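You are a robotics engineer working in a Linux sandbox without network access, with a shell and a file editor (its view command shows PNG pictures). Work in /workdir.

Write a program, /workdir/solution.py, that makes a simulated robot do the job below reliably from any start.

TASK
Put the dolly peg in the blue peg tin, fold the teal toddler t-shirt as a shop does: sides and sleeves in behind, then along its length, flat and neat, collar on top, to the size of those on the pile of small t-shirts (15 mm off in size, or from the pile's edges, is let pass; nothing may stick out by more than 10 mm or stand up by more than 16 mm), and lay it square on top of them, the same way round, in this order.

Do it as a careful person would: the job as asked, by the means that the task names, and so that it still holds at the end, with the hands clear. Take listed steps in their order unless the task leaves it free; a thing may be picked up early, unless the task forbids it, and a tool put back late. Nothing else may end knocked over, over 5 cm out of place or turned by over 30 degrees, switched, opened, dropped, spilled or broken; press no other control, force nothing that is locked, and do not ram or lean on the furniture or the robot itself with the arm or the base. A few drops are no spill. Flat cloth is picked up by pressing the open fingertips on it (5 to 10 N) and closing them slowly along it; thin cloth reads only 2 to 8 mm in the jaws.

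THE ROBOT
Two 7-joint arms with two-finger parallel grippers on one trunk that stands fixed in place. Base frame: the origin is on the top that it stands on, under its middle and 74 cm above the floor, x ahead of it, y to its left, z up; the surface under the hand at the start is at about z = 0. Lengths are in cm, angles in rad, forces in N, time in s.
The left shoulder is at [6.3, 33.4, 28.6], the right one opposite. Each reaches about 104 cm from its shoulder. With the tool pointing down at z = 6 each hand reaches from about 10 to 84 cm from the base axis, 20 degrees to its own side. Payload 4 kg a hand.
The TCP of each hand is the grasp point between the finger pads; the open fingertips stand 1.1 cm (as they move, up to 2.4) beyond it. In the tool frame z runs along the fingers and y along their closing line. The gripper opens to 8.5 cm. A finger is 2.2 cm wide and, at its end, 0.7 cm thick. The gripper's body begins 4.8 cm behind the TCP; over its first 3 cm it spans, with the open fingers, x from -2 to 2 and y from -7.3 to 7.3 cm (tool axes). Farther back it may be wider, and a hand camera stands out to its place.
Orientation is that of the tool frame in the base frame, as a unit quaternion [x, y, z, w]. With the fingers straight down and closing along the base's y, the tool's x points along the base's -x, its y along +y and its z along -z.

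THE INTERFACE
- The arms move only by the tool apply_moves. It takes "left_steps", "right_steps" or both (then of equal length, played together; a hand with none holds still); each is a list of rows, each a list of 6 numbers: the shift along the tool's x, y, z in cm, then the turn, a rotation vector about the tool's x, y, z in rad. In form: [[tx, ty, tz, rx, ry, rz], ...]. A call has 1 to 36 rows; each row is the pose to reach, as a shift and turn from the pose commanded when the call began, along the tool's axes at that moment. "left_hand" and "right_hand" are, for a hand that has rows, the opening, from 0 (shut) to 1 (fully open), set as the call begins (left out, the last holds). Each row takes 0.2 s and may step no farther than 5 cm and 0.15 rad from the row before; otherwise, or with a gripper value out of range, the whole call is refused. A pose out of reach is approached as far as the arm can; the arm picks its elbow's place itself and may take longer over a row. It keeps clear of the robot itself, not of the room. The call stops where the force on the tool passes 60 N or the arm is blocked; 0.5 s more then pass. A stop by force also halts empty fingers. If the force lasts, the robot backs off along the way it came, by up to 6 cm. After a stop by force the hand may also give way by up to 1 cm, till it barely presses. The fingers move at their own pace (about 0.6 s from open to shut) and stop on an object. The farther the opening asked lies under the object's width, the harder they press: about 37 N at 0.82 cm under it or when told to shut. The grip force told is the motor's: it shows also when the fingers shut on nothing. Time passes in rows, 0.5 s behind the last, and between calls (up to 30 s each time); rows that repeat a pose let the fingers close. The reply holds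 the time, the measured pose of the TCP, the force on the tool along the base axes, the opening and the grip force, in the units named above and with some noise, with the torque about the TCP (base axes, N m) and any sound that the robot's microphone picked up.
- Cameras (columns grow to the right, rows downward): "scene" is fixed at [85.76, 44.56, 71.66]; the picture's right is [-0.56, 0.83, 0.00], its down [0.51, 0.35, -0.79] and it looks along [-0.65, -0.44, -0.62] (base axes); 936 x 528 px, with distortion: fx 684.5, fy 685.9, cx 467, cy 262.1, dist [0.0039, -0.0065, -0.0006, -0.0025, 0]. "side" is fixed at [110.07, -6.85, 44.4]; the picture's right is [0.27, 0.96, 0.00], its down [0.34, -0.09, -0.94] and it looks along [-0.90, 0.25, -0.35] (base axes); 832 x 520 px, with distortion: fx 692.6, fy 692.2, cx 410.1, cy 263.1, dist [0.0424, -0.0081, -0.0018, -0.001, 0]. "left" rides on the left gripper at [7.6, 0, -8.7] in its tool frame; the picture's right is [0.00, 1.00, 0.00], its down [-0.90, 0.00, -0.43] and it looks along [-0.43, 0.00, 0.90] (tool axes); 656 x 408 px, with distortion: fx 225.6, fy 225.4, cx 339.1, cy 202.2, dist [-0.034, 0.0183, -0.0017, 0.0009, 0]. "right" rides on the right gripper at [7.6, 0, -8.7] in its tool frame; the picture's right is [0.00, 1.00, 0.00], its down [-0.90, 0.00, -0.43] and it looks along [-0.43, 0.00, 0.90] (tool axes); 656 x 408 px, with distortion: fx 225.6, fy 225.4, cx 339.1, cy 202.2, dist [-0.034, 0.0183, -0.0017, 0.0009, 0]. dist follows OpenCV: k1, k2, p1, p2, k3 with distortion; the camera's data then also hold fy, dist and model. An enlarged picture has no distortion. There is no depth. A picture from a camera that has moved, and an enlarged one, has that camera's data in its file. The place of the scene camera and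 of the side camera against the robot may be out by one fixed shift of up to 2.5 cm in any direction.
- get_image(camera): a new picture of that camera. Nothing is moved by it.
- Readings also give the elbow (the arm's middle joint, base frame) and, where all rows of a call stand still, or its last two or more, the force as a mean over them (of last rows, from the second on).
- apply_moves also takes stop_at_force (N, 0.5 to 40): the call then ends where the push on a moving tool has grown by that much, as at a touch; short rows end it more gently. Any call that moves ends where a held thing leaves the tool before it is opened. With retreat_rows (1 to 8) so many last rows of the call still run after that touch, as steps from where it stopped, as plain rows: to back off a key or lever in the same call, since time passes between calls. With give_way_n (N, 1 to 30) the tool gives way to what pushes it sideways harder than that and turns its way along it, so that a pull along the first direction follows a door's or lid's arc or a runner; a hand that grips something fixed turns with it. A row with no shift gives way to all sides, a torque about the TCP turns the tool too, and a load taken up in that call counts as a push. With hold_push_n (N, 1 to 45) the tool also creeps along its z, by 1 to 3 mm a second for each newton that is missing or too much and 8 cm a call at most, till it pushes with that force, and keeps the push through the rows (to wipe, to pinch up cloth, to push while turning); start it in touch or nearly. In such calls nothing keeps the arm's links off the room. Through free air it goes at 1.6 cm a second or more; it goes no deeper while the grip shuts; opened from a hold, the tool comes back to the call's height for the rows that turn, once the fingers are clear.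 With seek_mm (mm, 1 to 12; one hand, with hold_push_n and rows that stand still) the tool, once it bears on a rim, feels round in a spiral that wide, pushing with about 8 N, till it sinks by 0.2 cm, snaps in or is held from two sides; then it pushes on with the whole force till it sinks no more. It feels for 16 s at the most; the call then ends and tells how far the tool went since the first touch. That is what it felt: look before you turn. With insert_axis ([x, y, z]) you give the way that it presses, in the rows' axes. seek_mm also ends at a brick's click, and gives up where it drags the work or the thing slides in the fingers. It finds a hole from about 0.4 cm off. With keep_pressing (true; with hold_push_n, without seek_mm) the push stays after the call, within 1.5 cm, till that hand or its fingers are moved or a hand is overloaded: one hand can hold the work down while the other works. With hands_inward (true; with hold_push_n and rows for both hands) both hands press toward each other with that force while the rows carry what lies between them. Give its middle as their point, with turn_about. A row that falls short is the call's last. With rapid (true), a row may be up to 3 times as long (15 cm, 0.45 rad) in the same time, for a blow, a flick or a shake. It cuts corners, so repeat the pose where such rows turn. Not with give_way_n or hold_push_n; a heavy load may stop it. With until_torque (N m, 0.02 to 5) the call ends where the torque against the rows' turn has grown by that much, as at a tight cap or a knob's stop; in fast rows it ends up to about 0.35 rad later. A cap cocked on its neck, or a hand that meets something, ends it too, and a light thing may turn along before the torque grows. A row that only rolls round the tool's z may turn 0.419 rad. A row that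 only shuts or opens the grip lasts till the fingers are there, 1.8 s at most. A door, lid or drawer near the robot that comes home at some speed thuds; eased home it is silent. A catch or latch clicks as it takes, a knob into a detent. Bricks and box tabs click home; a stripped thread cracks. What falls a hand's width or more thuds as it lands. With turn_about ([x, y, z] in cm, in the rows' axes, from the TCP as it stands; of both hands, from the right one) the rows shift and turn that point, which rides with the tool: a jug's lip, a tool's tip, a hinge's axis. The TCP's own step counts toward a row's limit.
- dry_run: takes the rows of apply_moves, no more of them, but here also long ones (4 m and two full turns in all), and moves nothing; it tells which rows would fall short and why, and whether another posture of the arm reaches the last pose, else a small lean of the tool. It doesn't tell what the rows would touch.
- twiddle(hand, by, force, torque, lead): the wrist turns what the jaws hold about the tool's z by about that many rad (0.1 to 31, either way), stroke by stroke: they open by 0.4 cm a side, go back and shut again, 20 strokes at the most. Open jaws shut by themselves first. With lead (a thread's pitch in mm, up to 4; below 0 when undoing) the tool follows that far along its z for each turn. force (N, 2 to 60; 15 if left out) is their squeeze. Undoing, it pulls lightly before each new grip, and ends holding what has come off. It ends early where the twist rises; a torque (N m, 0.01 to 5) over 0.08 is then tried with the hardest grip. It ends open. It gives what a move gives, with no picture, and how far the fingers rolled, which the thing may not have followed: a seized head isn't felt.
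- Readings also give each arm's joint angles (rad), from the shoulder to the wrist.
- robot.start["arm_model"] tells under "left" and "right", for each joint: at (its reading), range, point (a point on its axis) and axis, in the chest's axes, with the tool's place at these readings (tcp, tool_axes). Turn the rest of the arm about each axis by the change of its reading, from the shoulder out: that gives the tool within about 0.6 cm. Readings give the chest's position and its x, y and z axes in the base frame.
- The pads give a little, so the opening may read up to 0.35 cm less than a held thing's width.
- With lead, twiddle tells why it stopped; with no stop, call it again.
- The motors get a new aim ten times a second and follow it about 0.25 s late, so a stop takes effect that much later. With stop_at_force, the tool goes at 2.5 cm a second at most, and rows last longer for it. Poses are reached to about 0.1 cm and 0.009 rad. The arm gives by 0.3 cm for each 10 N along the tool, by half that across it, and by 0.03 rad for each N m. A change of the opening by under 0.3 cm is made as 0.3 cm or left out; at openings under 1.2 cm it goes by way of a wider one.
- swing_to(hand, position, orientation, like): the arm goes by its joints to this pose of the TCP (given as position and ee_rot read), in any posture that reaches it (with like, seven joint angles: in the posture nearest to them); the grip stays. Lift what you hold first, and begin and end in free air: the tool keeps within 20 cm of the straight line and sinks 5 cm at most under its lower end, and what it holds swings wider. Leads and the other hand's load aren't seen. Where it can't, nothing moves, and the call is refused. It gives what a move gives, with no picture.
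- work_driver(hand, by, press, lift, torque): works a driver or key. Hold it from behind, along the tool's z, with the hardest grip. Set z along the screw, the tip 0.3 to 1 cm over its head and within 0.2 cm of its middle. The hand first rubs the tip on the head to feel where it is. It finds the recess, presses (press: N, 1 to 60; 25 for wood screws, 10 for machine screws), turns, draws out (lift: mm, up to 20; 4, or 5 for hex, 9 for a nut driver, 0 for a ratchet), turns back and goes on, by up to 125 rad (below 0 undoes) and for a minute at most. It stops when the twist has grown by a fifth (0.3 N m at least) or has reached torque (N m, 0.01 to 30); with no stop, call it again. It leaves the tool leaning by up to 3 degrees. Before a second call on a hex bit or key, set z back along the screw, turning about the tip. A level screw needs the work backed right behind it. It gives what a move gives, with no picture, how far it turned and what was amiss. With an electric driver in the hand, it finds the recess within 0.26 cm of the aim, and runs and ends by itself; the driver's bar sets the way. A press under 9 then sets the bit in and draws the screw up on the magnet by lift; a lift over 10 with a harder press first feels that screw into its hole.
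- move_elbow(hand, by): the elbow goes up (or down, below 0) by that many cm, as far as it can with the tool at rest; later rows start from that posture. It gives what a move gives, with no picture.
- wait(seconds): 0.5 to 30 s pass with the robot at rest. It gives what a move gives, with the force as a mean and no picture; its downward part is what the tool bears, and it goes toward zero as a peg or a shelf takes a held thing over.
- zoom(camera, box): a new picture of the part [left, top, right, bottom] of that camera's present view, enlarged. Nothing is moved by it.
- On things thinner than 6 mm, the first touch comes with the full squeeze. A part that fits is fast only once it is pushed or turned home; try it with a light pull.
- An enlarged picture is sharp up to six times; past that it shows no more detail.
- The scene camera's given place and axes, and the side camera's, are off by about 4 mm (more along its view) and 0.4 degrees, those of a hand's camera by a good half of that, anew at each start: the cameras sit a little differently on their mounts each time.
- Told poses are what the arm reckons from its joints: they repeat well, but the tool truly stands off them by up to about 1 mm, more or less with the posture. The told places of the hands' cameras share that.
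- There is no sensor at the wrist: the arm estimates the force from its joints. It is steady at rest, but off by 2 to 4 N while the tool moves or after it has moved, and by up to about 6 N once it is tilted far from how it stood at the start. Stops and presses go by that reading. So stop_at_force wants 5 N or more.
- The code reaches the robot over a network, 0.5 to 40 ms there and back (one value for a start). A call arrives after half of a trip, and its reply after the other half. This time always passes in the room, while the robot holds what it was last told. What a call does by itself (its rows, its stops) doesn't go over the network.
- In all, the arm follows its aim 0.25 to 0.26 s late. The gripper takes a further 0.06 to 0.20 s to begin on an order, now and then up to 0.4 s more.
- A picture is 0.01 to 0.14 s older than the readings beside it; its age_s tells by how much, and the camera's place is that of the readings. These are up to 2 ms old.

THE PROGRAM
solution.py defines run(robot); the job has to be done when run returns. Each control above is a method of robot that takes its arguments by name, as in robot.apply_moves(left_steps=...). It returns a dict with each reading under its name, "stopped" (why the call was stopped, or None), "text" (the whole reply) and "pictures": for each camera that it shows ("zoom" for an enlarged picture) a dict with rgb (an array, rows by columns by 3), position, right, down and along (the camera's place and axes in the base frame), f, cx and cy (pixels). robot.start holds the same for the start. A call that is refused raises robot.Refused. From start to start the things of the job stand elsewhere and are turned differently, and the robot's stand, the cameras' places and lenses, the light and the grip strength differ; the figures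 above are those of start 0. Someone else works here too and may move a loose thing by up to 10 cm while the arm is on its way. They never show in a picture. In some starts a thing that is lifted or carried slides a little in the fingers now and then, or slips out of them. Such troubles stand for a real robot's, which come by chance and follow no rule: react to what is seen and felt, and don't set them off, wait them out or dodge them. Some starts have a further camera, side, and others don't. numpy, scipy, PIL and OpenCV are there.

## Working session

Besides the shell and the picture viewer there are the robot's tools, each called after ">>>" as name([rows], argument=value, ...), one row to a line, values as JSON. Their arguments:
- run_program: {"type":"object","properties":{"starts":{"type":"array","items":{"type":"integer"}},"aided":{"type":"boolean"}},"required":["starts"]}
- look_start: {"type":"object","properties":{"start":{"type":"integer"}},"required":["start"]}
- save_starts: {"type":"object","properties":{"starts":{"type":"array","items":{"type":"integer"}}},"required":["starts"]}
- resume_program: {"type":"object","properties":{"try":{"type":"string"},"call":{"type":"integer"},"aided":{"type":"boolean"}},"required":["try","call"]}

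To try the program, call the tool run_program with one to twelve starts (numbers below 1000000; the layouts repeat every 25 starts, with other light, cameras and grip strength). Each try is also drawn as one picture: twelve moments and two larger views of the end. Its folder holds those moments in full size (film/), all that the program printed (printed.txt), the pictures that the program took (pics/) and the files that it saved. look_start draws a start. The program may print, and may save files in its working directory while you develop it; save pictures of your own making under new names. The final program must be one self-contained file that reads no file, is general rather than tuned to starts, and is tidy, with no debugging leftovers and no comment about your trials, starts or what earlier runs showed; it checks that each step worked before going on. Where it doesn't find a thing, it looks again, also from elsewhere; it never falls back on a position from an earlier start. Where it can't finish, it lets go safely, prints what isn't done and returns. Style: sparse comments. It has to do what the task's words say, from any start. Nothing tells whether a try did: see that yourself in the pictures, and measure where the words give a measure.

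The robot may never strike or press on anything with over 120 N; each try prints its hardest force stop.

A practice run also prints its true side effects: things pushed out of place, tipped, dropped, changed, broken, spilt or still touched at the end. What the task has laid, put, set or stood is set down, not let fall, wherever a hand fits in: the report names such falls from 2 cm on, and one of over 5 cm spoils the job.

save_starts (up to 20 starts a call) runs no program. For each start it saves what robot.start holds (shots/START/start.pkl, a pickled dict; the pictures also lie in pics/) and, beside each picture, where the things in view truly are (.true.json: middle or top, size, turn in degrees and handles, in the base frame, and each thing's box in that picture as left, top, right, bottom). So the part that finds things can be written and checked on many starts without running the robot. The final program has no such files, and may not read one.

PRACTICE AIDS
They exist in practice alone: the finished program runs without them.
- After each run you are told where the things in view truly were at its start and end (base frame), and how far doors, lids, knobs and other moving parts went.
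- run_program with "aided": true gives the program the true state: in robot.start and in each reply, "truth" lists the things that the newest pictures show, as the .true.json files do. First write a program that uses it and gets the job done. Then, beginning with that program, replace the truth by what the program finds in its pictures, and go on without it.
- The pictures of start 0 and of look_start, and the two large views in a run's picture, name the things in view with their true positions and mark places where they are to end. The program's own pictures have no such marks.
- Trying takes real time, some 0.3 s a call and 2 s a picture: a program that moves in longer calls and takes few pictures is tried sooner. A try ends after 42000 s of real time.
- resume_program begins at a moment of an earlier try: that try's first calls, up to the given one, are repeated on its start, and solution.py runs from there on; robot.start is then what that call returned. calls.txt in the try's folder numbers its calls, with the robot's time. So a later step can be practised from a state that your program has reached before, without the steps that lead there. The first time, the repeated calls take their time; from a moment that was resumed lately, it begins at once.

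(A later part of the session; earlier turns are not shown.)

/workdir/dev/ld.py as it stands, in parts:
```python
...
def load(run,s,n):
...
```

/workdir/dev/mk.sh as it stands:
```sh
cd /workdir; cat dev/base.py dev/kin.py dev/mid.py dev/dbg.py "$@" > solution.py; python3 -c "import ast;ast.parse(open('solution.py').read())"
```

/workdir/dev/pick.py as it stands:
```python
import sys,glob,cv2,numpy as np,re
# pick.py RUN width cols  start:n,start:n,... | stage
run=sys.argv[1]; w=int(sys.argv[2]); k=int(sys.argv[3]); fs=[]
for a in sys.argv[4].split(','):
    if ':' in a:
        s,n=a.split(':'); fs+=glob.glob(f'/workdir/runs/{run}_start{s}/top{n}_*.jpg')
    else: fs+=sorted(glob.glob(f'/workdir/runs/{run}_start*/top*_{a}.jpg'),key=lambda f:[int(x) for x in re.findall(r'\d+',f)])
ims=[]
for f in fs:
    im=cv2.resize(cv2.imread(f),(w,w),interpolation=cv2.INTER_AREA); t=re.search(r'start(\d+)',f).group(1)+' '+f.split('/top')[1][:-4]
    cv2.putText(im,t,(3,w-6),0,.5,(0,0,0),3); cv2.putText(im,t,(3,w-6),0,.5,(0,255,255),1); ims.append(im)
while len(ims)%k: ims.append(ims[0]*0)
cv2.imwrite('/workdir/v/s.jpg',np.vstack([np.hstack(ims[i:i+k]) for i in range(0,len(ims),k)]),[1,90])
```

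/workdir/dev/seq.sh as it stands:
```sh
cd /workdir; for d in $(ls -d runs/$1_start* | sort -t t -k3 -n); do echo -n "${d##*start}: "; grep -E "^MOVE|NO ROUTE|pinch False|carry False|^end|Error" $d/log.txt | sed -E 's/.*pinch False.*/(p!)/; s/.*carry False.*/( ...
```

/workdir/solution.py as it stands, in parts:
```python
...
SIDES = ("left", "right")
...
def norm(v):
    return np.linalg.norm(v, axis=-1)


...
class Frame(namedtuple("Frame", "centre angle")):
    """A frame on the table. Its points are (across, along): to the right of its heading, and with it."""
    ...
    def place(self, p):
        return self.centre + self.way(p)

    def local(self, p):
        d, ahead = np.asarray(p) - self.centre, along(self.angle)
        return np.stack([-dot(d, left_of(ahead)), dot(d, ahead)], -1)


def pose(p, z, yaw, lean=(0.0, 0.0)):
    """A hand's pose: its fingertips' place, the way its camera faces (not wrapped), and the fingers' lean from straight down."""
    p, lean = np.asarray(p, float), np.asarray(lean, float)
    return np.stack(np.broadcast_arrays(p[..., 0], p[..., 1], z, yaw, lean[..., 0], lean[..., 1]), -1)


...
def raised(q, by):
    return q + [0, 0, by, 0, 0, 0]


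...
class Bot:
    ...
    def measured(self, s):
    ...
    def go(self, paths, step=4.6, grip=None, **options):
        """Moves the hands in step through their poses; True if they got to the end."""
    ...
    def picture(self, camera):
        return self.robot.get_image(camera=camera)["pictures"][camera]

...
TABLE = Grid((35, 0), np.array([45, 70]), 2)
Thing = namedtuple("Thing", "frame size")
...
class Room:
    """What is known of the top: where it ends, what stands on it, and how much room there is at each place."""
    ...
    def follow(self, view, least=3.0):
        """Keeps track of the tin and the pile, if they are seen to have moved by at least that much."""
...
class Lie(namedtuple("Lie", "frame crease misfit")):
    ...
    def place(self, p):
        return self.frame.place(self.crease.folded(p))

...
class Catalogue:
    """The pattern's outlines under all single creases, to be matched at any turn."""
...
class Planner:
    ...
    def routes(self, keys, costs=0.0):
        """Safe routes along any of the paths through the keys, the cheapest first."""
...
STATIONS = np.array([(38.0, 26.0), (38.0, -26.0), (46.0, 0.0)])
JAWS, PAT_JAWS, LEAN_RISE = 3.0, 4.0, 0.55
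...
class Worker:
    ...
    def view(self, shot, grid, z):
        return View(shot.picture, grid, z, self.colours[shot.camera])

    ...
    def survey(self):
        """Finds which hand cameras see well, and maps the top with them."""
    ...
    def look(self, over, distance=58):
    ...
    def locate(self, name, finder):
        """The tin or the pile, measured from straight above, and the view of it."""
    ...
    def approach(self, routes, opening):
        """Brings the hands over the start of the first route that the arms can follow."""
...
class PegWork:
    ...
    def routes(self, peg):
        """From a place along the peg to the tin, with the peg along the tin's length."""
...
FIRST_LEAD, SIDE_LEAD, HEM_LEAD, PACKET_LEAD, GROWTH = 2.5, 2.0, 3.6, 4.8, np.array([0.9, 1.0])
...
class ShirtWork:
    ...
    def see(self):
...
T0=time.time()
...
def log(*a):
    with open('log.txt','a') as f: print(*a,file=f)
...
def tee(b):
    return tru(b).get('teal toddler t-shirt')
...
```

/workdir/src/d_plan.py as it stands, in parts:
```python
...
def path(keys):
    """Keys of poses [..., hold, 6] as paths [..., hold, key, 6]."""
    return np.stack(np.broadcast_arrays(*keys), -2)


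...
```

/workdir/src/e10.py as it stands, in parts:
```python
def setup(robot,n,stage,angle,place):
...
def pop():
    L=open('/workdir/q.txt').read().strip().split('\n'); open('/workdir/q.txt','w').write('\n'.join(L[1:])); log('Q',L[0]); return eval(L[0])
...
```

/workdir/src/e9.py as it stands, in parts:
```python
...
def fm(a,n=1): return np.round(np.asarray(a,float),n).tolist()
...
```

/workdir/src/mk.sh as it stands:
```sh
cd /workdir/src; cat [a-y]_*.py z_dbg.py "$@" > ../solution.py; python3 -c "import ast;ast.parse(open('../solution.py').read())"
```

View /workdir/v/s.jpg

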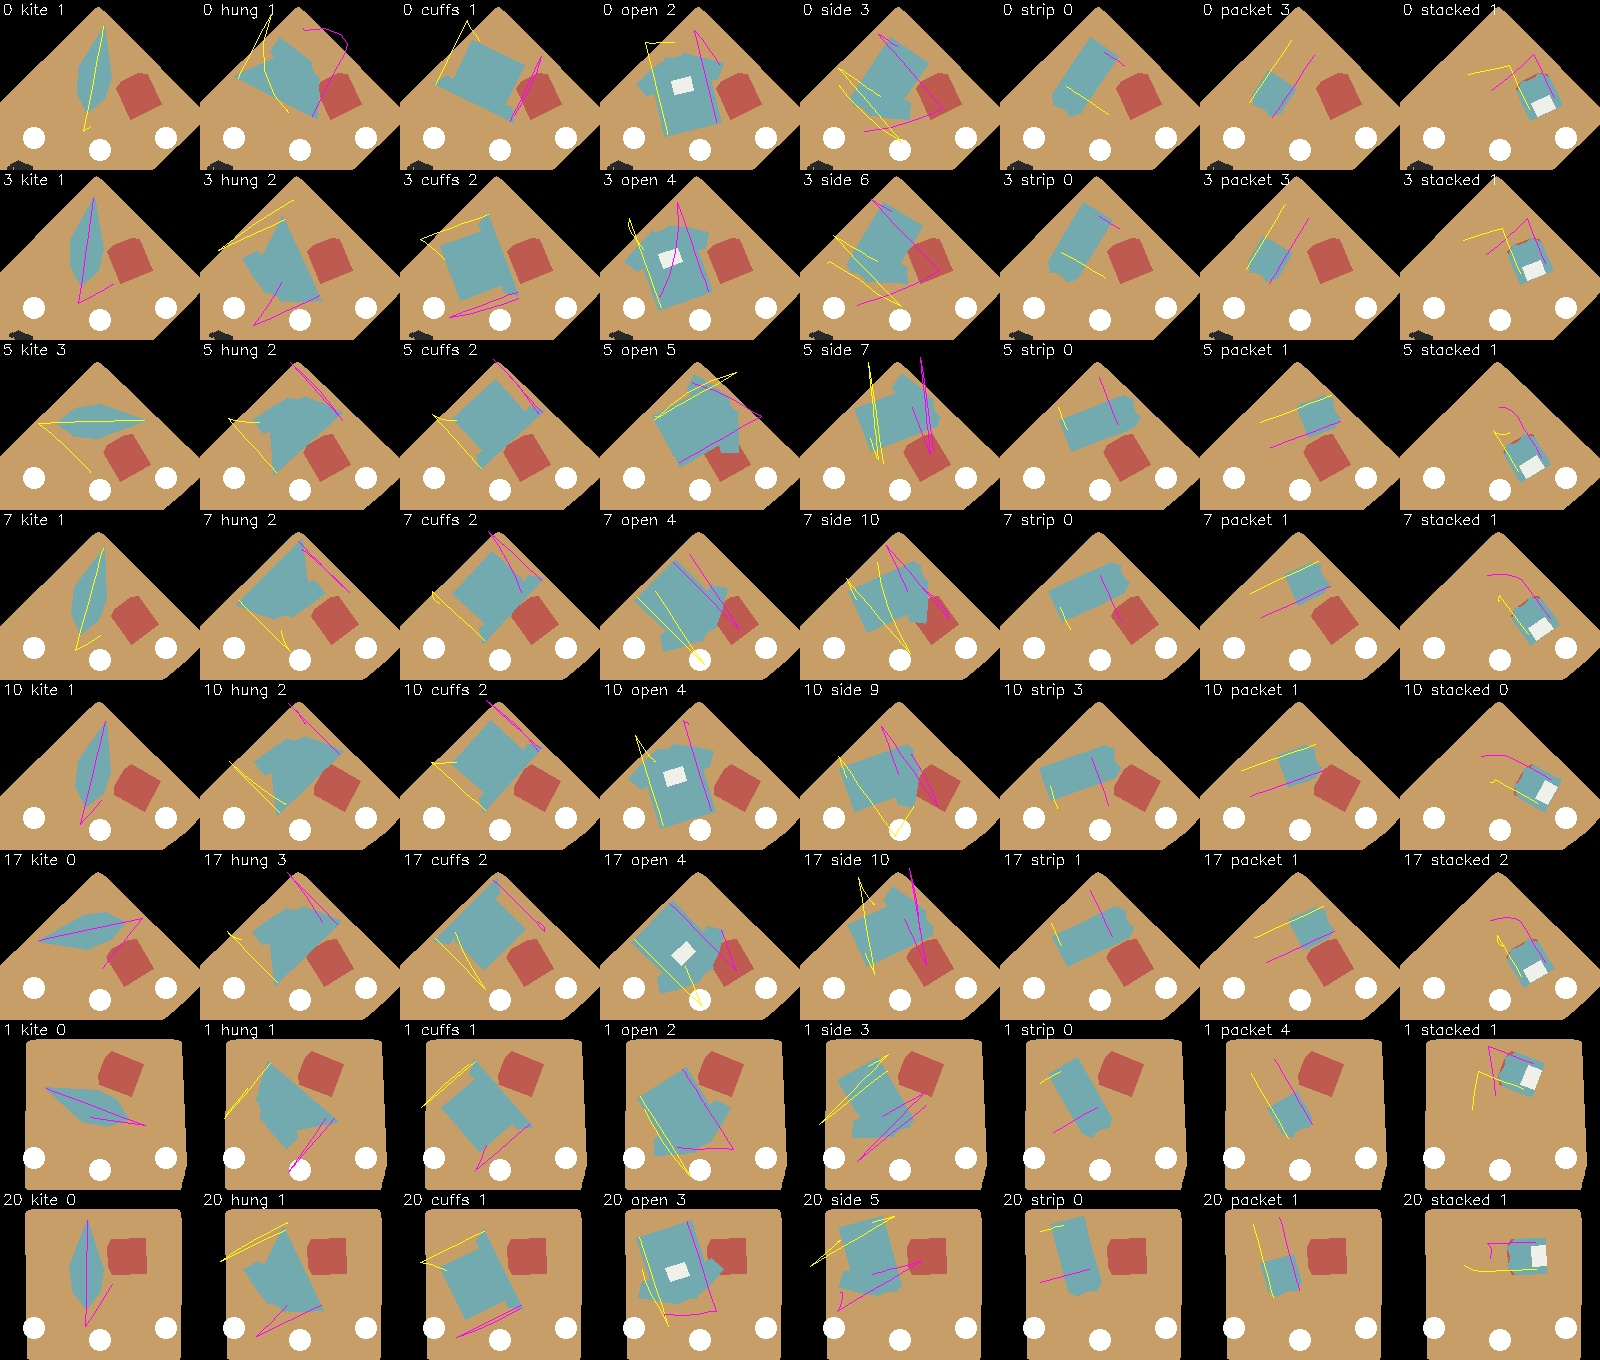

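```bash
cd /workdir && for s in 454 456 461 470; do echo == $s; grep -vE "joints" runs/030_start$s/log.txt | sed -E 's/\| l .*//' | cut -c1-260 | sed -n '/SEE [0-9]* packet/,/SEE [0-9]* heap/p' | head -40; done
```

```text
== 454
[ 1757r 306.1s] SEE 8 packet  
        tee [[50.2,7.7,0.2],[45.9,12.1,1.1],[43.1,8.6,1.9],[38.2,9.7,0.7]] neck [48.4,7.4,0.2] top 4.4 open 0.28
        area 318 print 0 block [40.9, 8.3] 11.8 size [17.4, 19.6] ragged 0.5
pile [42.57, -12.37] 102.4 [17.4, 19.1] true [42.5, -12.1, 3.0] 12.0 [18.0, 19.9, 2.0]
   plan stacked 4 routes cost 0.6  cpu 43
MOVE stacked
        widths [0.76, 0.72] [15.8, 11.5]
[ 1835r 318.8s]  pinch True {'left': [31.85, 13.37, 0.05, 4.92, 0.02, -0.1], 'right': [34.54, 0.04, 0.05, 4.92, -0.02, 0.11]}  
        tee [[48.9,6.7,0.2],[44.5,12.4,0.8],[41.9,8.3,2.2],[37.4,9.6,0.7]] neck [47.4,7.2,0.2] top 4.1 open 0.25
[ 1976r 325.5s]  carry True {'left': [50.29, -15.79, 5.8, 3.37, -0.1, -0.02], 'right': [37.01, -18.72, 5.8, 3.37, 0.14, 0.02]}  
        tee [[35.9,-5.2,5.6],[45.4,-6.2,5.0],[41.8,-8.8,5.5],[44.7,-12.3,6.5]] neck [37.5,-3.9,4.8] top 8.9 open 0.24
   -> stacked angle 102 place [42.6, -12.4] took 252r {'red': ([42.5, -12.1], 12.0), 'peg': ([51.6, 25.3], -21.0)}
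[ 2022r 333.4s] SEE 9 stacked  
        tee [[35.9,-5.0,5.1],[45.3,-6.0,4.9],[41.7,-8.6,5.3],[44.6,-12.1,6.5]] neck [37.5,-3.8,4.4] top 7.7 open 0.28
        area 332 print 66 block [42.0, -11.8] 105.4 size [17.7, 20.4] ragged 0.3
        corners vs pile [[-0.9, 0.6], [-1.1, 1.5], [-0.0, 0.7], [0.2, -0.2]]
        thickness 3.9 median 2.8
   pat True 8 7.3
        thickness 3.3 median 2.3
   pat True 8 7.3
        thickness 3.1 median 2.3
   pat True 8 6.8
        thickness 3.0 median 2.2
[ 2547r 419.5s] SEE 10 stacked  
        tee [[34.7,-6.9,4.3],[44.2,-7.5,4.6],[39.8,-10.0,5.0],[43.3,-13.9,5.2]] neck [36.6,-5.1,4.3] top 6.8 open 0.29
        area 337 print 65 block [40.8, -13.5] 102.4 size [17.6, 20.9] ragged 0.4
        corners vs pile [[-1.8, -0.1], [-2.0, -0.1], [-2.1, -1.4], [-1.8, -1.4]]
end 2547
== 456
[ 1703r 292.7s] SEE 8 packet  
        tee [[27.5,-12.3,0.9],[34.4,-8.8,0.2],[24.2,-3.8,1.0],[31.7,0.0,1.2]] neck [32.2,-9.1,0.2] top 3.3 open 0.28
        area 320 print 0 block [28.0, -2.2] 295.8 size [17.2, 19.0] ragged 0.1
pile [46.73, -13.76] 76.0 [17.3, 18.9] true [46.7, -13.9, 3.0] -14.0 [18.0, 19.9, 2.0]
   plan stacked 8 routes cost 0.1  cpu 51
MOVE stacked
   swing right [46.0, -51.0, 26.0, 2.7, 0.0, 0.0] True
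        widths [0.99, 1.04] [13.6, 13.8]
[ 1793r 315.6s]  pinch True {'left': [30.78, 7.6, 0.05, 3.59, -0.0, -0.0], 'right': [18.58, 1.59, 0.05, 6.73, 0.0, 0.0]}  
        tee [[26.1,-10.8,1.0],[33.5,-7.1,0.4],[23.7,-2.5,1.1],[31.2,0.9,1.1]] neck [31.3,-8.0,0.2] top 3.4 open 0.24
[ 1888r 320.5s]  carry True {'left': [52.14, -20.17, 5.8, 2.89, 0.01, -0.06], 'right': [38.95, -16.88, 5.8, 6.03, 0.07, 0.06]}  
        tee [[42.4,-5.9,5.1],[52.7,-9.2,4.9],[42.9,-11.6,5.6],[50.9,-13.9,7.5]] neck [49.6,-4.9,4.2] top 8.5 open 0.23
   -> stacked angle 76 place [46.7, -13.8] took 225r {'red': ([46.7, -13.9], -14.0), 'peg': ([44.7, 23.6], -44.0)}
[ 1948r 328.6s] SEE 9 stacked  
        tee [[42.4,-5.7,5.0],[52.8,-9.1,4.7],[42.9,-11.5,5.5],[50.9,-13.4,7.6]] neck [49.6,-4.7,4.2] top 8.5 open 0.26
        area 293 print 56 block [46.7, -12.6] 77.3 size [16.5, 19.0] ragged 0.5
        corners vs pile [[0.1, 0.7], [-1.2, 1.1], [-0.8, 1.5], [0.6, 1.2]]
        thickness 4.1 median 2.5
   pat True 8 7.9
        thickness 3.6 median 2.0
   pat True 8 7.4
        thickness 3.1 median 1.8
   pat True 8 7.0
        thickness 2.7 median 1.8
[ 2514r 412.7s] SEE 10 stacked  
        tee [[41.0,-5.8,4.6],[50.6,-9.3,4.4],[40.9,-12.3,5.1],[49.1,-14.1,6.3]] neck [48.0,-5.2,4.2] top 7.0 open 0.29
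        area 324 print 67 block [44.9, -13.7] 77.3 size [16.5, 20.8] ragged 0.6
        corners vs pile [[-1.4, 0.1], [-2.7, 0.5], [-2.2, -0.9], [-0.9, -1.3]]
end 2514
== 461
[ 1647r 301.9s] SEE 8 packet  
        tee [[39.4,9.7,0.3],[30.6,12.3,0.8],[33.2,2.1,1.5],[26.3,2.9,1.5]] neck [34.8,10.4,0.2] top 3.5 open 0.29
        area 331 print 0 block [30.1, 3.3] 65.4 size [17.7, 19.4] ragged 0.2
pile [22.83, -43.75] 67.9 [17.3, 19.1] true [22.6, -43.9, 3.0] -22.0 [18.0, 19.9, 2.0]
   plan stacked 2 routes cost 3.3  cpu 41
MOVE stacked
        widths [0.8, 0.96] [17.3, 18.2]
[ 1736r 317.1s]  pinch True {'left': [20.63, -0.95, 0.05, 2.71, 0.1, -0.05], 'right': [32.99, -6.61, 0.05, 2.71, -0.09, 0.04]}  
        tee [[38.6,8.1,0.4],[29.3,10.5,0.9],[32.6,0.9,1.5],[25.7,1.6,1.2]] neck [33.9,9.0,0.2] top 3.4 open 0.25
[ 1931r 327.2s]  carry True {'left': [27.26, -50.91, 5.8, -0.42, -0.16, -0.61], 'right': [14.66, -45.79, 5.8, -0.35, -0.05, 0.29]}  
        tee [[16.1,-34.2,2.7],[28.5,-40.4,5.0],[21.5,-38.6,5.7],[25.2,-44.6,4.6]] neck [25.6,-34.2,4.1] top 8.0 open 0.27
   -> stacked angle 68 place [22.8, -43.7] took 317r {'red': ([22.6, -43.9], -22.0), 'peg': ([48.2, -18.5], -22.0)}
[ 1986r 340.4s] SEE 9 stacked  
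        tee [[16.1,-34.2,2.6],[28.6,-40.3,5.0],[21.6,-38.6,5.6],[25.3,-44.5,4.6]] neck [25.8,-34.2,4.1] top 8.9 open 0.29
        area 335 print 56 block [23.0, -42.2] 69.1 size [18.7, 19.4] ragged 0.6
        corners vs pile [[-1.1, 1.2], [-0.2, 1.6], [0.2, 1.8], [-0.7, 1.4]]
        thickness 4.6 median 2.8
   swing left [46.0, 51.0, 26.0, 3.6, 0.0, 0.0] True
   pat True 8 8.1
        thickness 4.8 median 2.1
   pat True 8 7.3
        thickness 3.2 median 1.9
   pat True 8 6.9
        thickness 3.0 median 1.8
[ 2536r 424.7s] SEE 10 stacked  
        tee [[15.0,-40.1,4.3],[29.1,-47.1,4.7],[21.7,-44.9,5.6],[25.2,-50.5,4.6]] neck [25.8,-40.3,4.2] top 6.9 open 0.29
        area 313 print 42 block [23.1, -47.5] 72.9 size [18.5, 18.1] ragged 1.0
        corners vs pile [[0.6, -5.0], [1.2, -3.3], [2.8, -1.8], [2.2, -3.4]]
[ 2540r 428.5s] SEE 11 heap  
== 470
[ 1807r 314.6s] SEE 8 packet  
        tee [[17.1,-26.2,0.9],[29.0,-21.6,2.5],[20.7,-18.0,1.8],[23.4,-17.8,0.9]] neck [20.4,-25.2,0.2] top 4.7 open 0.29
        area 349 print 0 block [21.9, -17.1] 267.8 size [19.6, 19.2] ragged 0.4
pile [41.74, -13.69] 91.7 [17.3, 18.9] true [41.7, -13.4, 3.0] 2.0 [18.0, 19.9, 2.0]
   plan stacked 8 routes cost 0.1  cpu 44
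MOVE stacked
        widths [0.94, 0.86] [14.6, 18.0]
[ 1879r 333.4s]  pinch True {'right': [28.97, -9.42, 0.05, 3.1, -0.0, 0.0], 'left': [15.36, -9.5, 0.05, -0.04, 0.0, -0.0]}  
        tee [[16.9,-24.9,0.8],[29.6,-19.7,2.8],[20.9,-16.8,1.7],[23.6,-16.5,0.8]] neck [20.5,-23.9,0.3] top 4.5 open 0.26
[ 1981r 338.3s]  carry True {'right': [48.68, -18.39, 5.8, 3.13, -0.03, 0.02], 'left': [35.09, -18.79, 5.8, -0.01, 0.04, -0.02]}  
        tee [[32.2,-6.8,3.7],[51.0,-7.9,3.9],[40.1,-10.6,5.4],[43.1,-11.4,5.6]] neck [38.8,-3.9,4.2] top 8.9 open 0.27
   -> stacked angle 92 place [41.7, -13.7] took 219r {'red': ([41.7, -13.4], 2.0), 'peg': ([42.1, 18.6], 180.0)}
[ 2043r 349.4s] SEE 9 stacked  
        tee [[32.2,-6.7,3.6],[50.9,-8.0,3.7],[40.1,-10.5,5.2],[43.2,-11.3,5.5]] neck [38.9,-3.8,4.2] top 7.8 open 0.32
        area 366 print 64 block [41.6, -12.7] 92.5 size [20.0, 20.3] ragged 1.0
        corners vs pile [[-1.3, 1.3], [0.9, 1.5], [1.2, 0.7], [-1.1, 0.4]]
        thickness 3.4 median 2.4
   pat True 8 6.9
        thickness 2.6 median 1.7
   pat True 8 6.5
        thickness 2.4 median 1.7
[ 2417r 411.7s] SEE 10 stacked  
        tee [[31.8,-7.4,0.5],[48.5,-8.3,4.2],[37.3,-10.8,4.9],[40.8,-11.6,5.2]] neck [36.5,-3.6,3.5] top 6.5 open 0.32
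        area 359 print 66 block [39.4, -12.9] 90.4 size [19.7, 20.9] ragged 1.0
        corners vs pile [[-3.1, 1.8], [-1.1, 1.4], [-1.6, -0.1], [-3.5, 0.3]]
[ 2421r 415.6s] SEE 11 heap  
```

```bash
cd /workdir && grep -l "peg move False" runs/*/log.txt; echo ---; grep -c "peg seen" runs/*/log.txt | grep -v ":[01]$"; echo ---; grep -c "peg seen" runs/*/log.txt | grep -c ":1$"; echo; grep "carry False" runs/*/log.txt | cut -c1-200; grep -h "GO CUT" -A2 runs/02[4-9]*/log.txt runs/030*/log.txt | grep -iE "slip|left the|leaves|held thing" | cut -c1-200 | sort | uniq -c | sort -rn | head; python3 dev/pick.py 030 330 6 454:7,454:8,454:9,454:10,456:7,456:8,456:9,456:10,461:7,461:8,461:9,461:10,470:7,470:8,470:9,470:10
```

```text
---
---
60

runs/014_start300/log.txt:[ 2774r 514.4s]  carry False {'right': [58.42, 4.15, 1.2, 4.44, 0.41, 0.75], 'left': [31.08, 11.26, 1.2, 3.16, 0.42, 0.74]}  | l [30.2, 9.7, 2.8] w0.33 g38.4 F[1.4, 1.1, 2.5]
runs/014_start302/log.txt:[ 2031r 353.5s]  carry False {'right': [45.63, -17.04, 0.5, 4.15, 0.0, 0.0], 'left': [56.37, 23.04, 0.5, 2.27, 0.0, 0.0]}  | l [56.5, 23.0, 3.3] w0.32 g22.7 F[-3.3, 2.4, 7.0]
runs/014_start313/log.txt:[ 1405r 289.5s]  carry False {'left': [59.0, -1.0, 0.5, -0.0, 0.0, -0.01]}  | l [59.2, -0.8, 3.0] w0.0 g27.6 F[0.4, 1.8, -0.9] | r [36.1, -50.0, 34.4] w8.53 g0.2 F[0.8, -1.4,
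runs/014_start314/log.txt:[ 1963r 348.5s]  carry False {'right': [4.63, 9.03, 0.5, 5.68, -0.14, -0.25], 'left': [25.38, 44.97, 0.5, 3.63, -0.06, -0.05]}  | l [25.5, 45.0, 2.9] w0.09 g0.0 F[1.3, 0.6, -
runs/014_start324/log.txt:[ 3052r 691.6s]  carry False {'right': [66.97, 2.62, 0.5, 0.93, 0.02, 0.02], 'left': [31.03, 23.38, 0.5, 0.12, 0.0, -0.0]}  | l [30.9, 23.4, 2.9] w0.21 g34.7 F[-1.7, -2.0, 2.
runs/015_start387/log.txt:[ 1877r 294.0s]  carry False {'right': [45.95, -20.92, 0.5, 3.22, 0.0, 0.0], 'left': [65.75, -1.41, 0.5, 1.99, 0.02, -0.01]}  | l [58.6, 5.7, 11.2] w0.36 g21.7 F[0.6, 0.4, -1
      1         stopped in row 3 (right hand): the held thing left the tool; the commanded pose is now the measured one
```

View /workdir/v/s.jpg

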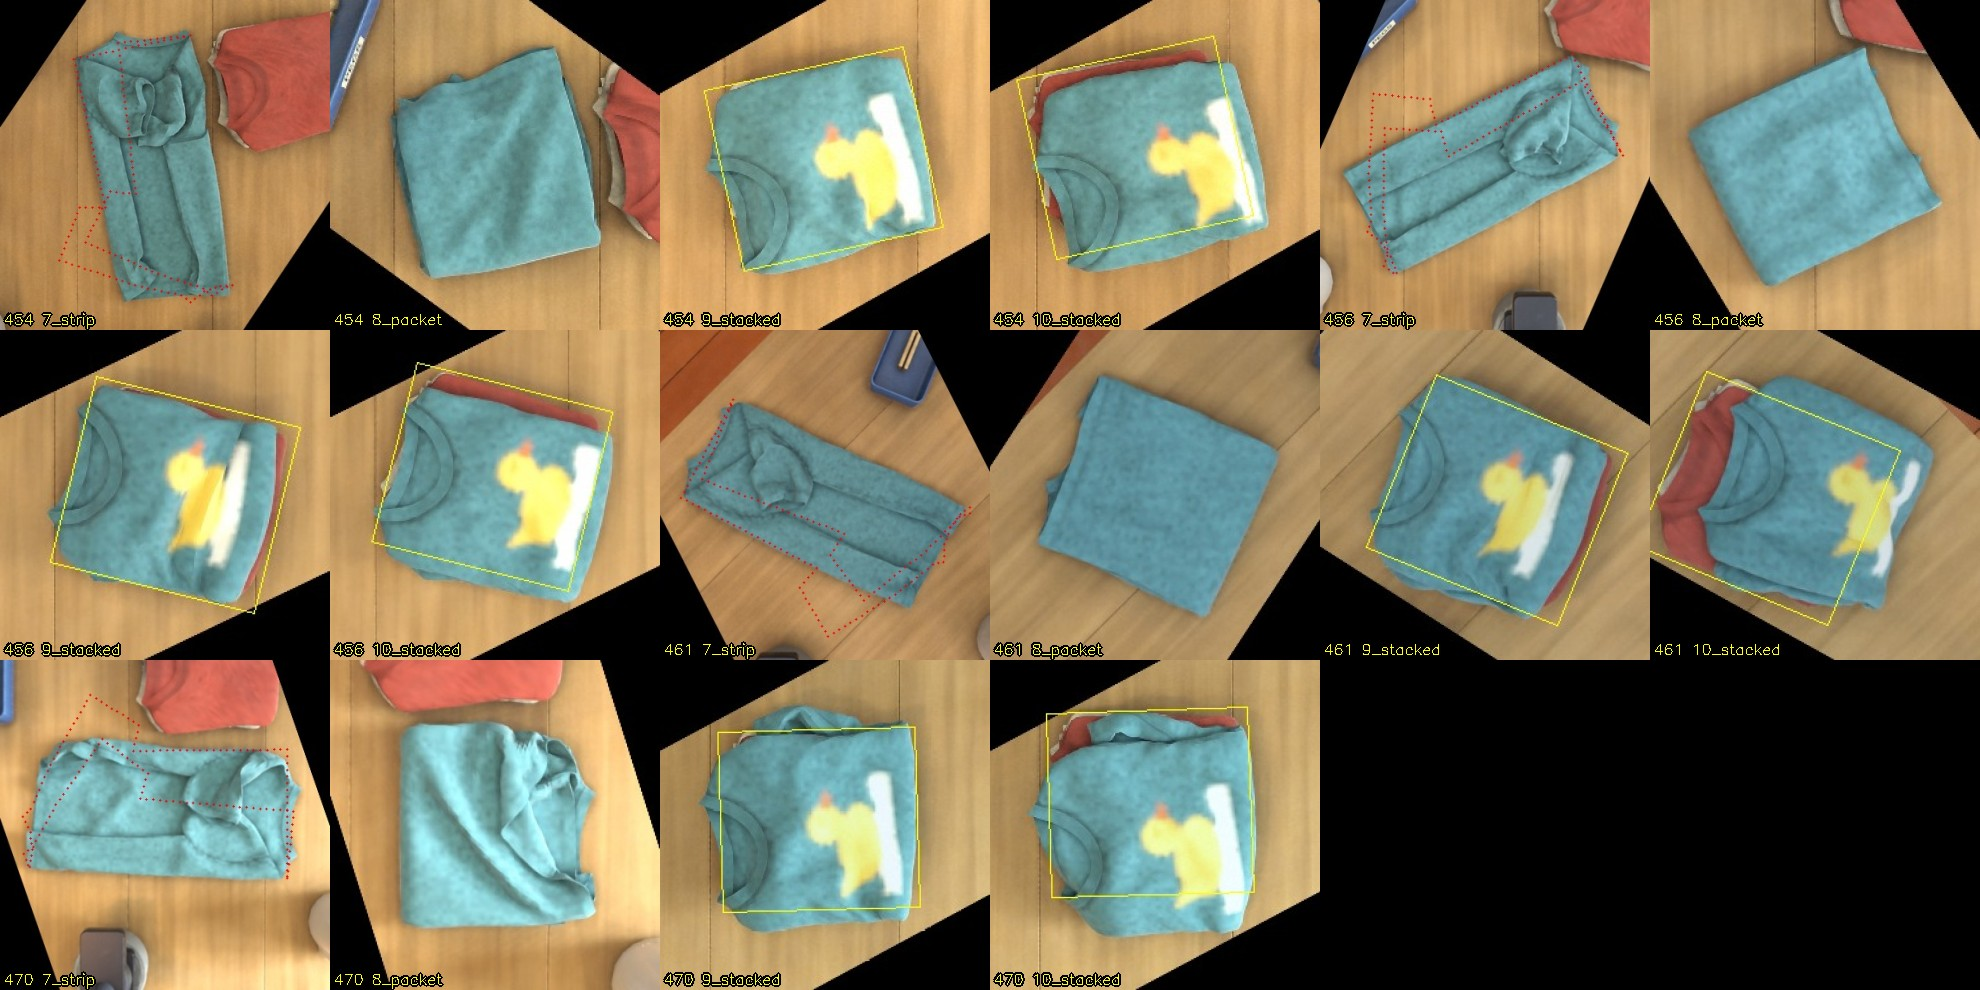

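```bash
cd /workdir && cat > dev/rel.py <<'E'
import sys,glob,pickle,cv2,numpy as np,re
rows=[]
for d in sorted(glob.glob(f'/workdir/runs/{sys.argv[1]}_start*')):
    fs=sorted(glob.glob(d+'/relief*.pkl'),key=lambda f:__import__('os').path.getmtime(f))
    if not fs or len(sys.argv)>2 and d.split('start')[1] not in sys.argv[2].split(','): continue
    r=[]
    for f in fs[:7]:
        c,h,o=pickle.load(open(f,'rb'))[:3]; im=cv2.applyColorMap(np.clip((np.nan_to_num(h)-4.1)/4.5*255,0,255).astype(np.uint8),cv2.COLORMAP_TURBO); im[np.isnan(h)]=0
        im=cv2.resize(im,(280,280)); cv2.putText(im,d.split('start')[1]+f' {o.max():.1f}',(3,14),0,.5,(255,255,255),1); r.append(im)
    rows.append(np.hstack((r+[r[0]*0]*7)[:7]))
cv2.imwrite('/workdir/v/s.jpg',np.vstack(rows),[1,88])
E
python3 dev/rel.py 030; grep -E "apply_moves|get_image|zoom" runs/030_start454/calls.txt | sed -n '150,175p' | cut -c1-150; cat src/e10.py
```

```text
205 387.5 s zoom
207 389.5 s apply_moves
208 389.5 s get_image
209 389.5 s zoom
211 395.5 s apply_moves
213 403.2 s apply_moves
214 408.0 s apply_moves
216 411.8 s apply_moves
217 411.9 s get_image
218 411.9 s zoom
220 413.0 s apply_moves
221 413.0 s get_image
222 413.0 s zoom
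224 414.4 s apply_moves
225 414.4 s get_image
226 414.4 s zoom
228 419.5 s apply_moves
229 419.5 s get_image
230 419.6 s zoom
def setup(robot,n,stage,angle,place):
    instrument()
    W=Worker(robot); f=f'/workdir/cache/{n}.pkl'
    un=lambda t:(tuple(t.frame),t.size); th=lambda t:Thing(Frame(*t[0]),t[1])
    if os.path.exists(f):
        room,W.colours,W.eyes,tin,pile=pickle.load(open(f,'rb')); W.room.__dict__.update(room); W.room.tin,W.room.pile=th(tin),th(pile)
    else:
        W.survey(); W.locate('pile',find_pile)
        pickle.dump(({k:v for k,v in W.room.__dict__.items() if k not in('tin','pile')},W.colours,W.eyes,un(W.room.tin),un(W.room.pile)),open(f,'wb'))
    S=ShirtWork.__new__(ShirtWork); S.worker,S.room,S.planner=W,W.room,W.planner
    S.catalogue,S.chance=Catalogue(),np.random.default_rng(1); S.place=np.array(place,float); S.pile=W.room.pile
    S.width,S.length=S.pile.size+0.5; S.stage,S.angle=stage,math.radians(angle)
    return W,S
NP=[0]
def save(rgb,tag):
    NP[0]+=1; im=np.ascontiguousarray(np.asarray(rgb)[...,::-1]); im=cv2.resize(im,(480,300),interpolation=cv2.INTER_AREA)
    cv2.putText(im,tag,(3,14),0,.5,(0,0,0),3); cv2.putText(im,tag,(3,14),0,.5,(0,255,255),1); cv2.imwrite(f'k{NP[0]:03d}.jpg',im,[1,90])
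def peek(b,tag,sides=SIDES):
    for s in sides: save(b.robot.zoom(camera=s,box=[239,170,439,295])['pictures']['zoom']['rgb'],f'{tag} {s[0]} w{b.width(s)}')
def far(b,tag,p,r=18,cams=('side',)):
    st=pickle.load(open(f'/workdir/runs/cams{startno()}.pkl','rb')) if os.path.exists(f'/workdir/runs/cams{startno()}.pkl') else None
    if st is None:
        st={}
        for c in ('side','scene'):
            try: st[c]=b.picture(c)
            except b.robot.Refused: pass
        pickle.dump(st,open(f'/workdir/runs/cams{startno()}.pkl','wb'))
    for c in cams:
        pic=st.get(c) or st['scene']; c=c if c in st else 'scene'; uv=project(pic,p); R=r*pic['f']/norm(np.array(p)-pic['position']); h,w=pic['rgb'].shape[:2]
        u,v=np.clip(uv[0],R,w-R),np.clip(uv[1],R*.625,h-R*.625)
        save(b.robot.zoom(camera=c,box=[int(u-R),int(v-R*.625),int(u+R),int(v+R*.625)])['pictures']['zoom']['rgb'],tag)
def watch(W):
    b=W.bot; pinch,carry,let_go=Worker.pinch,Worker.carry,Worker.let_go
    mid=lambda sides:np.mean([b.cmd[s][:3] for s in sides],0)
    def pinch2(self,poses):
        ok=pinch(self,poses); peek(b,'pinch',poses); return ok
    def carry2(self,paths):
        ok=carry(self,paths); peek(b,'end',paths); far(b,'end',mid(paths)); return ok
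    def let_go2(self,sides,*a,**k):
        p=mid(sides); let_go(self,sides,*a,**k); far(b,'left',p)
    Worker.pinch,Worker.carry,Worker.let_go=pinch2,carry2,let_go2
def pop():
    L=open('/workdir/q.txt').read().strip().split('\n'); open('/workdir/q.txt','w').write('\n'.join(L[1:])); log('Q',L[0]); return eval(L[0])
def run(robot):
    try: experiment(robot)
    except Exception:
        import traceback; log(traceback.format_exc()); print('CRASH',traceback.format_exc())
    log('end',round(time.time()-T0))
```

View /workdir/v/s.jpg

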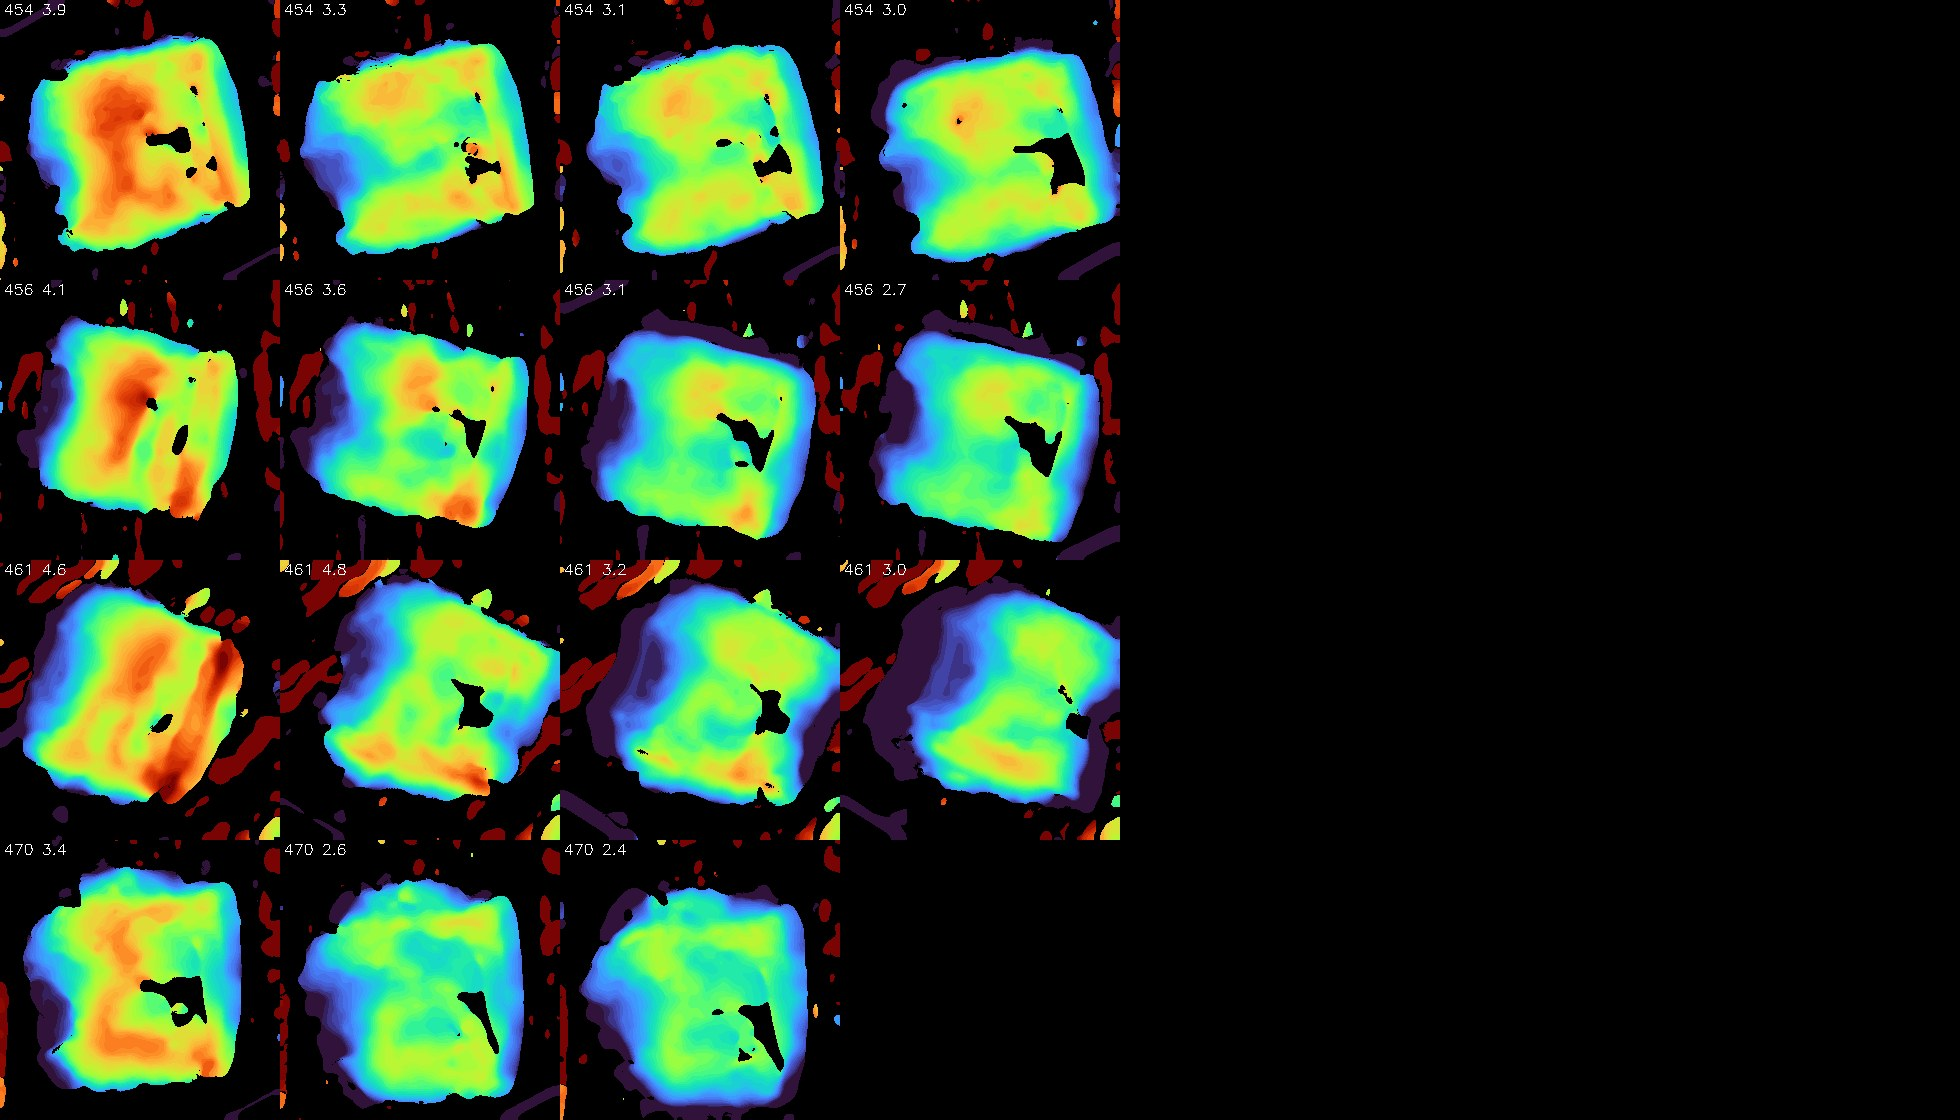

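```bash
cd /workdir && awk '$2>322 && $2<336' runs/030_start454/calls.txt; python3 - <<'E'
s=open('src/e10.py').read()
s=s.replace("""    S.catalogue,S.chance=Catalogue(),np.random.default_rng(1); S.place=np.array(place,float); S.pile=W.room.pile
    S.width,S.length=S.pile.size+0.5; S.stage""","""    S.catalogue=Catalogue(); S.place=np.array(place,float); S.pile=W.room.pile
    S.size=S.pile.size+0.5; S.width,S.length=S.size-GROWTH; S.stage""")
s=s.replace("""        W.survey(); W.locate('pile',find_pile)
""","""        W.survey()
        if pile0: W.room.pile=Thing(Frame(np.array(pile0[:2]),math.radians(pile0[2])),np.array([17.3,19.0])); W.room.follow(W.view(W.look(STATIONS[0]),TABLE,3.2),99)
        else: W.locate('pile',find_pile)
""").replace("def setup(robot,n,stage,angle,place):","def setup(robot,n,stage,angle,place,pile0=None):")
open('src/e10.py','w').write(s)
E
cat > src/x4.txt <<'E'
def pts(b):
    t=tee(b); return np.array(t['own_corners']+[t['neck']]),t['top_z']
def pats(W,S,hand,down=(0,0),slide=(0,0),up=(0,0),depth=-0.2,step=3,hover=5.5,detail=False,dwell=2,spots=None,turn=0):
    b=W.bot; f=S.pile.frame; side=SIDES[hand]
    places=f.place(spots or [(-5.5,-5),(0,-5),(5.5,-5),(5.5,2),(0,2),(-5.5,2)]); floor=Room.LOW-0.2
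    keys=[pose([p],floor+z,f.angle+math.pi/2+turn) for p in places for z in (hover,0,hover)]
    r=W.approach([r for r in W.planner.routes(keys) if r.hands==(hand,)],PAT_JAWS)
    P=r.poses[:,hand]; b.picture(side); p0,z0=pts(b); path=[]
    for top,low in zip(P[0::3],P[1::3]):
        low=raised(low,depth); D,L,U=(pose(v,0,0) for v in (down,slide,up))
        one=[top-D,raised(low,2.9)-D,low]+[low+L]*(dwell-1)+[raised(low,2.9)+L+U,top+L+U]
        if detail:
            b.go({side:one[:1]},step=step); a=b.measured(side)-b.cmd[side]; b.go({side:one[1:2+dwell]},step=step); m=b.measured(side)-b.cmd[side]; F=b.last[side+'_ft_force']; b.go({side:one[2+dwell:]},step=step)
            p1,_=pts(b); log('    pat',fm(f.local(low[:2])),'top err',fm(a[:3],2),'low err',fm(m,2),'F',F,'moved',fm((p1-p0).mean(0),2))
        else: path+=one
    if path: b.go({side:path},step=step)
    b.picture(side); p1,z1=pts(b)
    log(f'[{time.time()-T0:.0f}r] hand {hand} down {down} slide {slide} up {up} depth {depth} step {step} hover {hover} dwell {dwell} turn {turn} lean {norm(P[:,4:]).max():.2f}: moved',fm((p1-p0).mean(0)[:2],2),'each',fm((p1-p0)[:,:2]),'top',z0,z1)
def experiment(robot):
    W,S=setup(robot,454,'stacked',102.4,(42.6,-12.4),(42.57,-12.37,102.4))
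    S.see()
    for k in pop():
        if k=='see': S.see()
        else: pats(W,S,**k)
    S.see()
E
cat > q.txt <<'E'
[dict(hand=1,detail=True),dict(hand=1),dict(hand=1,down=(0.4,0.2)),dict(hand=0),dict(hand=1,slide=(0.4,0.2)),'see',dict(hand=1,step=1.2),dict(hand=1,up=(0.6,0.3)),dict(hand=1,depth=0.5),dict(hand=1,down=(0.8,0.4))]
E
sh src/mk.sh e9.py e10.py x4.txt; grep -n "^def run" solution.py
```

```text
157 325.5 s apply_moves
158 326.6 s apply_moves
159 327.6 s apply_moves
160 327.7 s dry_run
161 333.4 s apply_moves
162 333.4 s get_image
163 333.5 s zoom
164 333.6 s dry_run
1460:def run(robot):
1580:def run(robot):
1631:def run(robot):
```

>>> resume_program(try="030_start454", call=161, aided=true)

```text
start 454: the program ran to its end; ended at 510 s after 102 calls; force stops 0; side effects: none; picture: runs/031_start454/film.png
truly, at the start (base frame, cm): dolly peg middle [41.3, 8.3, 0.8], turned -19.0 degrees; peg tin top [51.6, 25.3, 0.4], turned -21.0 degrees; teal toddler t-shirt middle [20.9, 2.7, 2.3], its own corners (two of the hem, then the upper outer ends) [[22.0, -6.3, 0.2], [28.5, 0.1, 1.5], [30.2, 7.4, 1.1], [10.4, 0.1, 0.1]], the middle of its top edge [25.2, 13.1, 1.5], 24% lying open; folded red t-shirt middle [42.5, -12.1, 3.0], turned 12.0 degrees; folded cream t-shirt middle [42.7, -11.4, 1.0], turned 10.0 degrees; blue peg tin middle [51.6, 25.3, 1.8], turned -21.0 degrees
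truly, at the end (base frame, cm): dolly peg middle [52.2, 25.2, 1.2], turned -21.0 degrees; peg tin top [51.6, 25.3, 0.4], turned -21.0 degrees; teal toddler t-shirt middle [39.7, -17.5, 4.3], its own corners (two of the hem, then the upper outer ends) [[32.4, -9.3, 2.8], [43.3, -10.1, 5.0], [38.7, -12.4, 5.0], [41.7, -16.6, 5.1]], the middle of its top edge [36.1, -7.7, 4.2], 28% lying open; blue peg tin middle [51.6, 25.3, 1.8], turned -21.0 degrees
```

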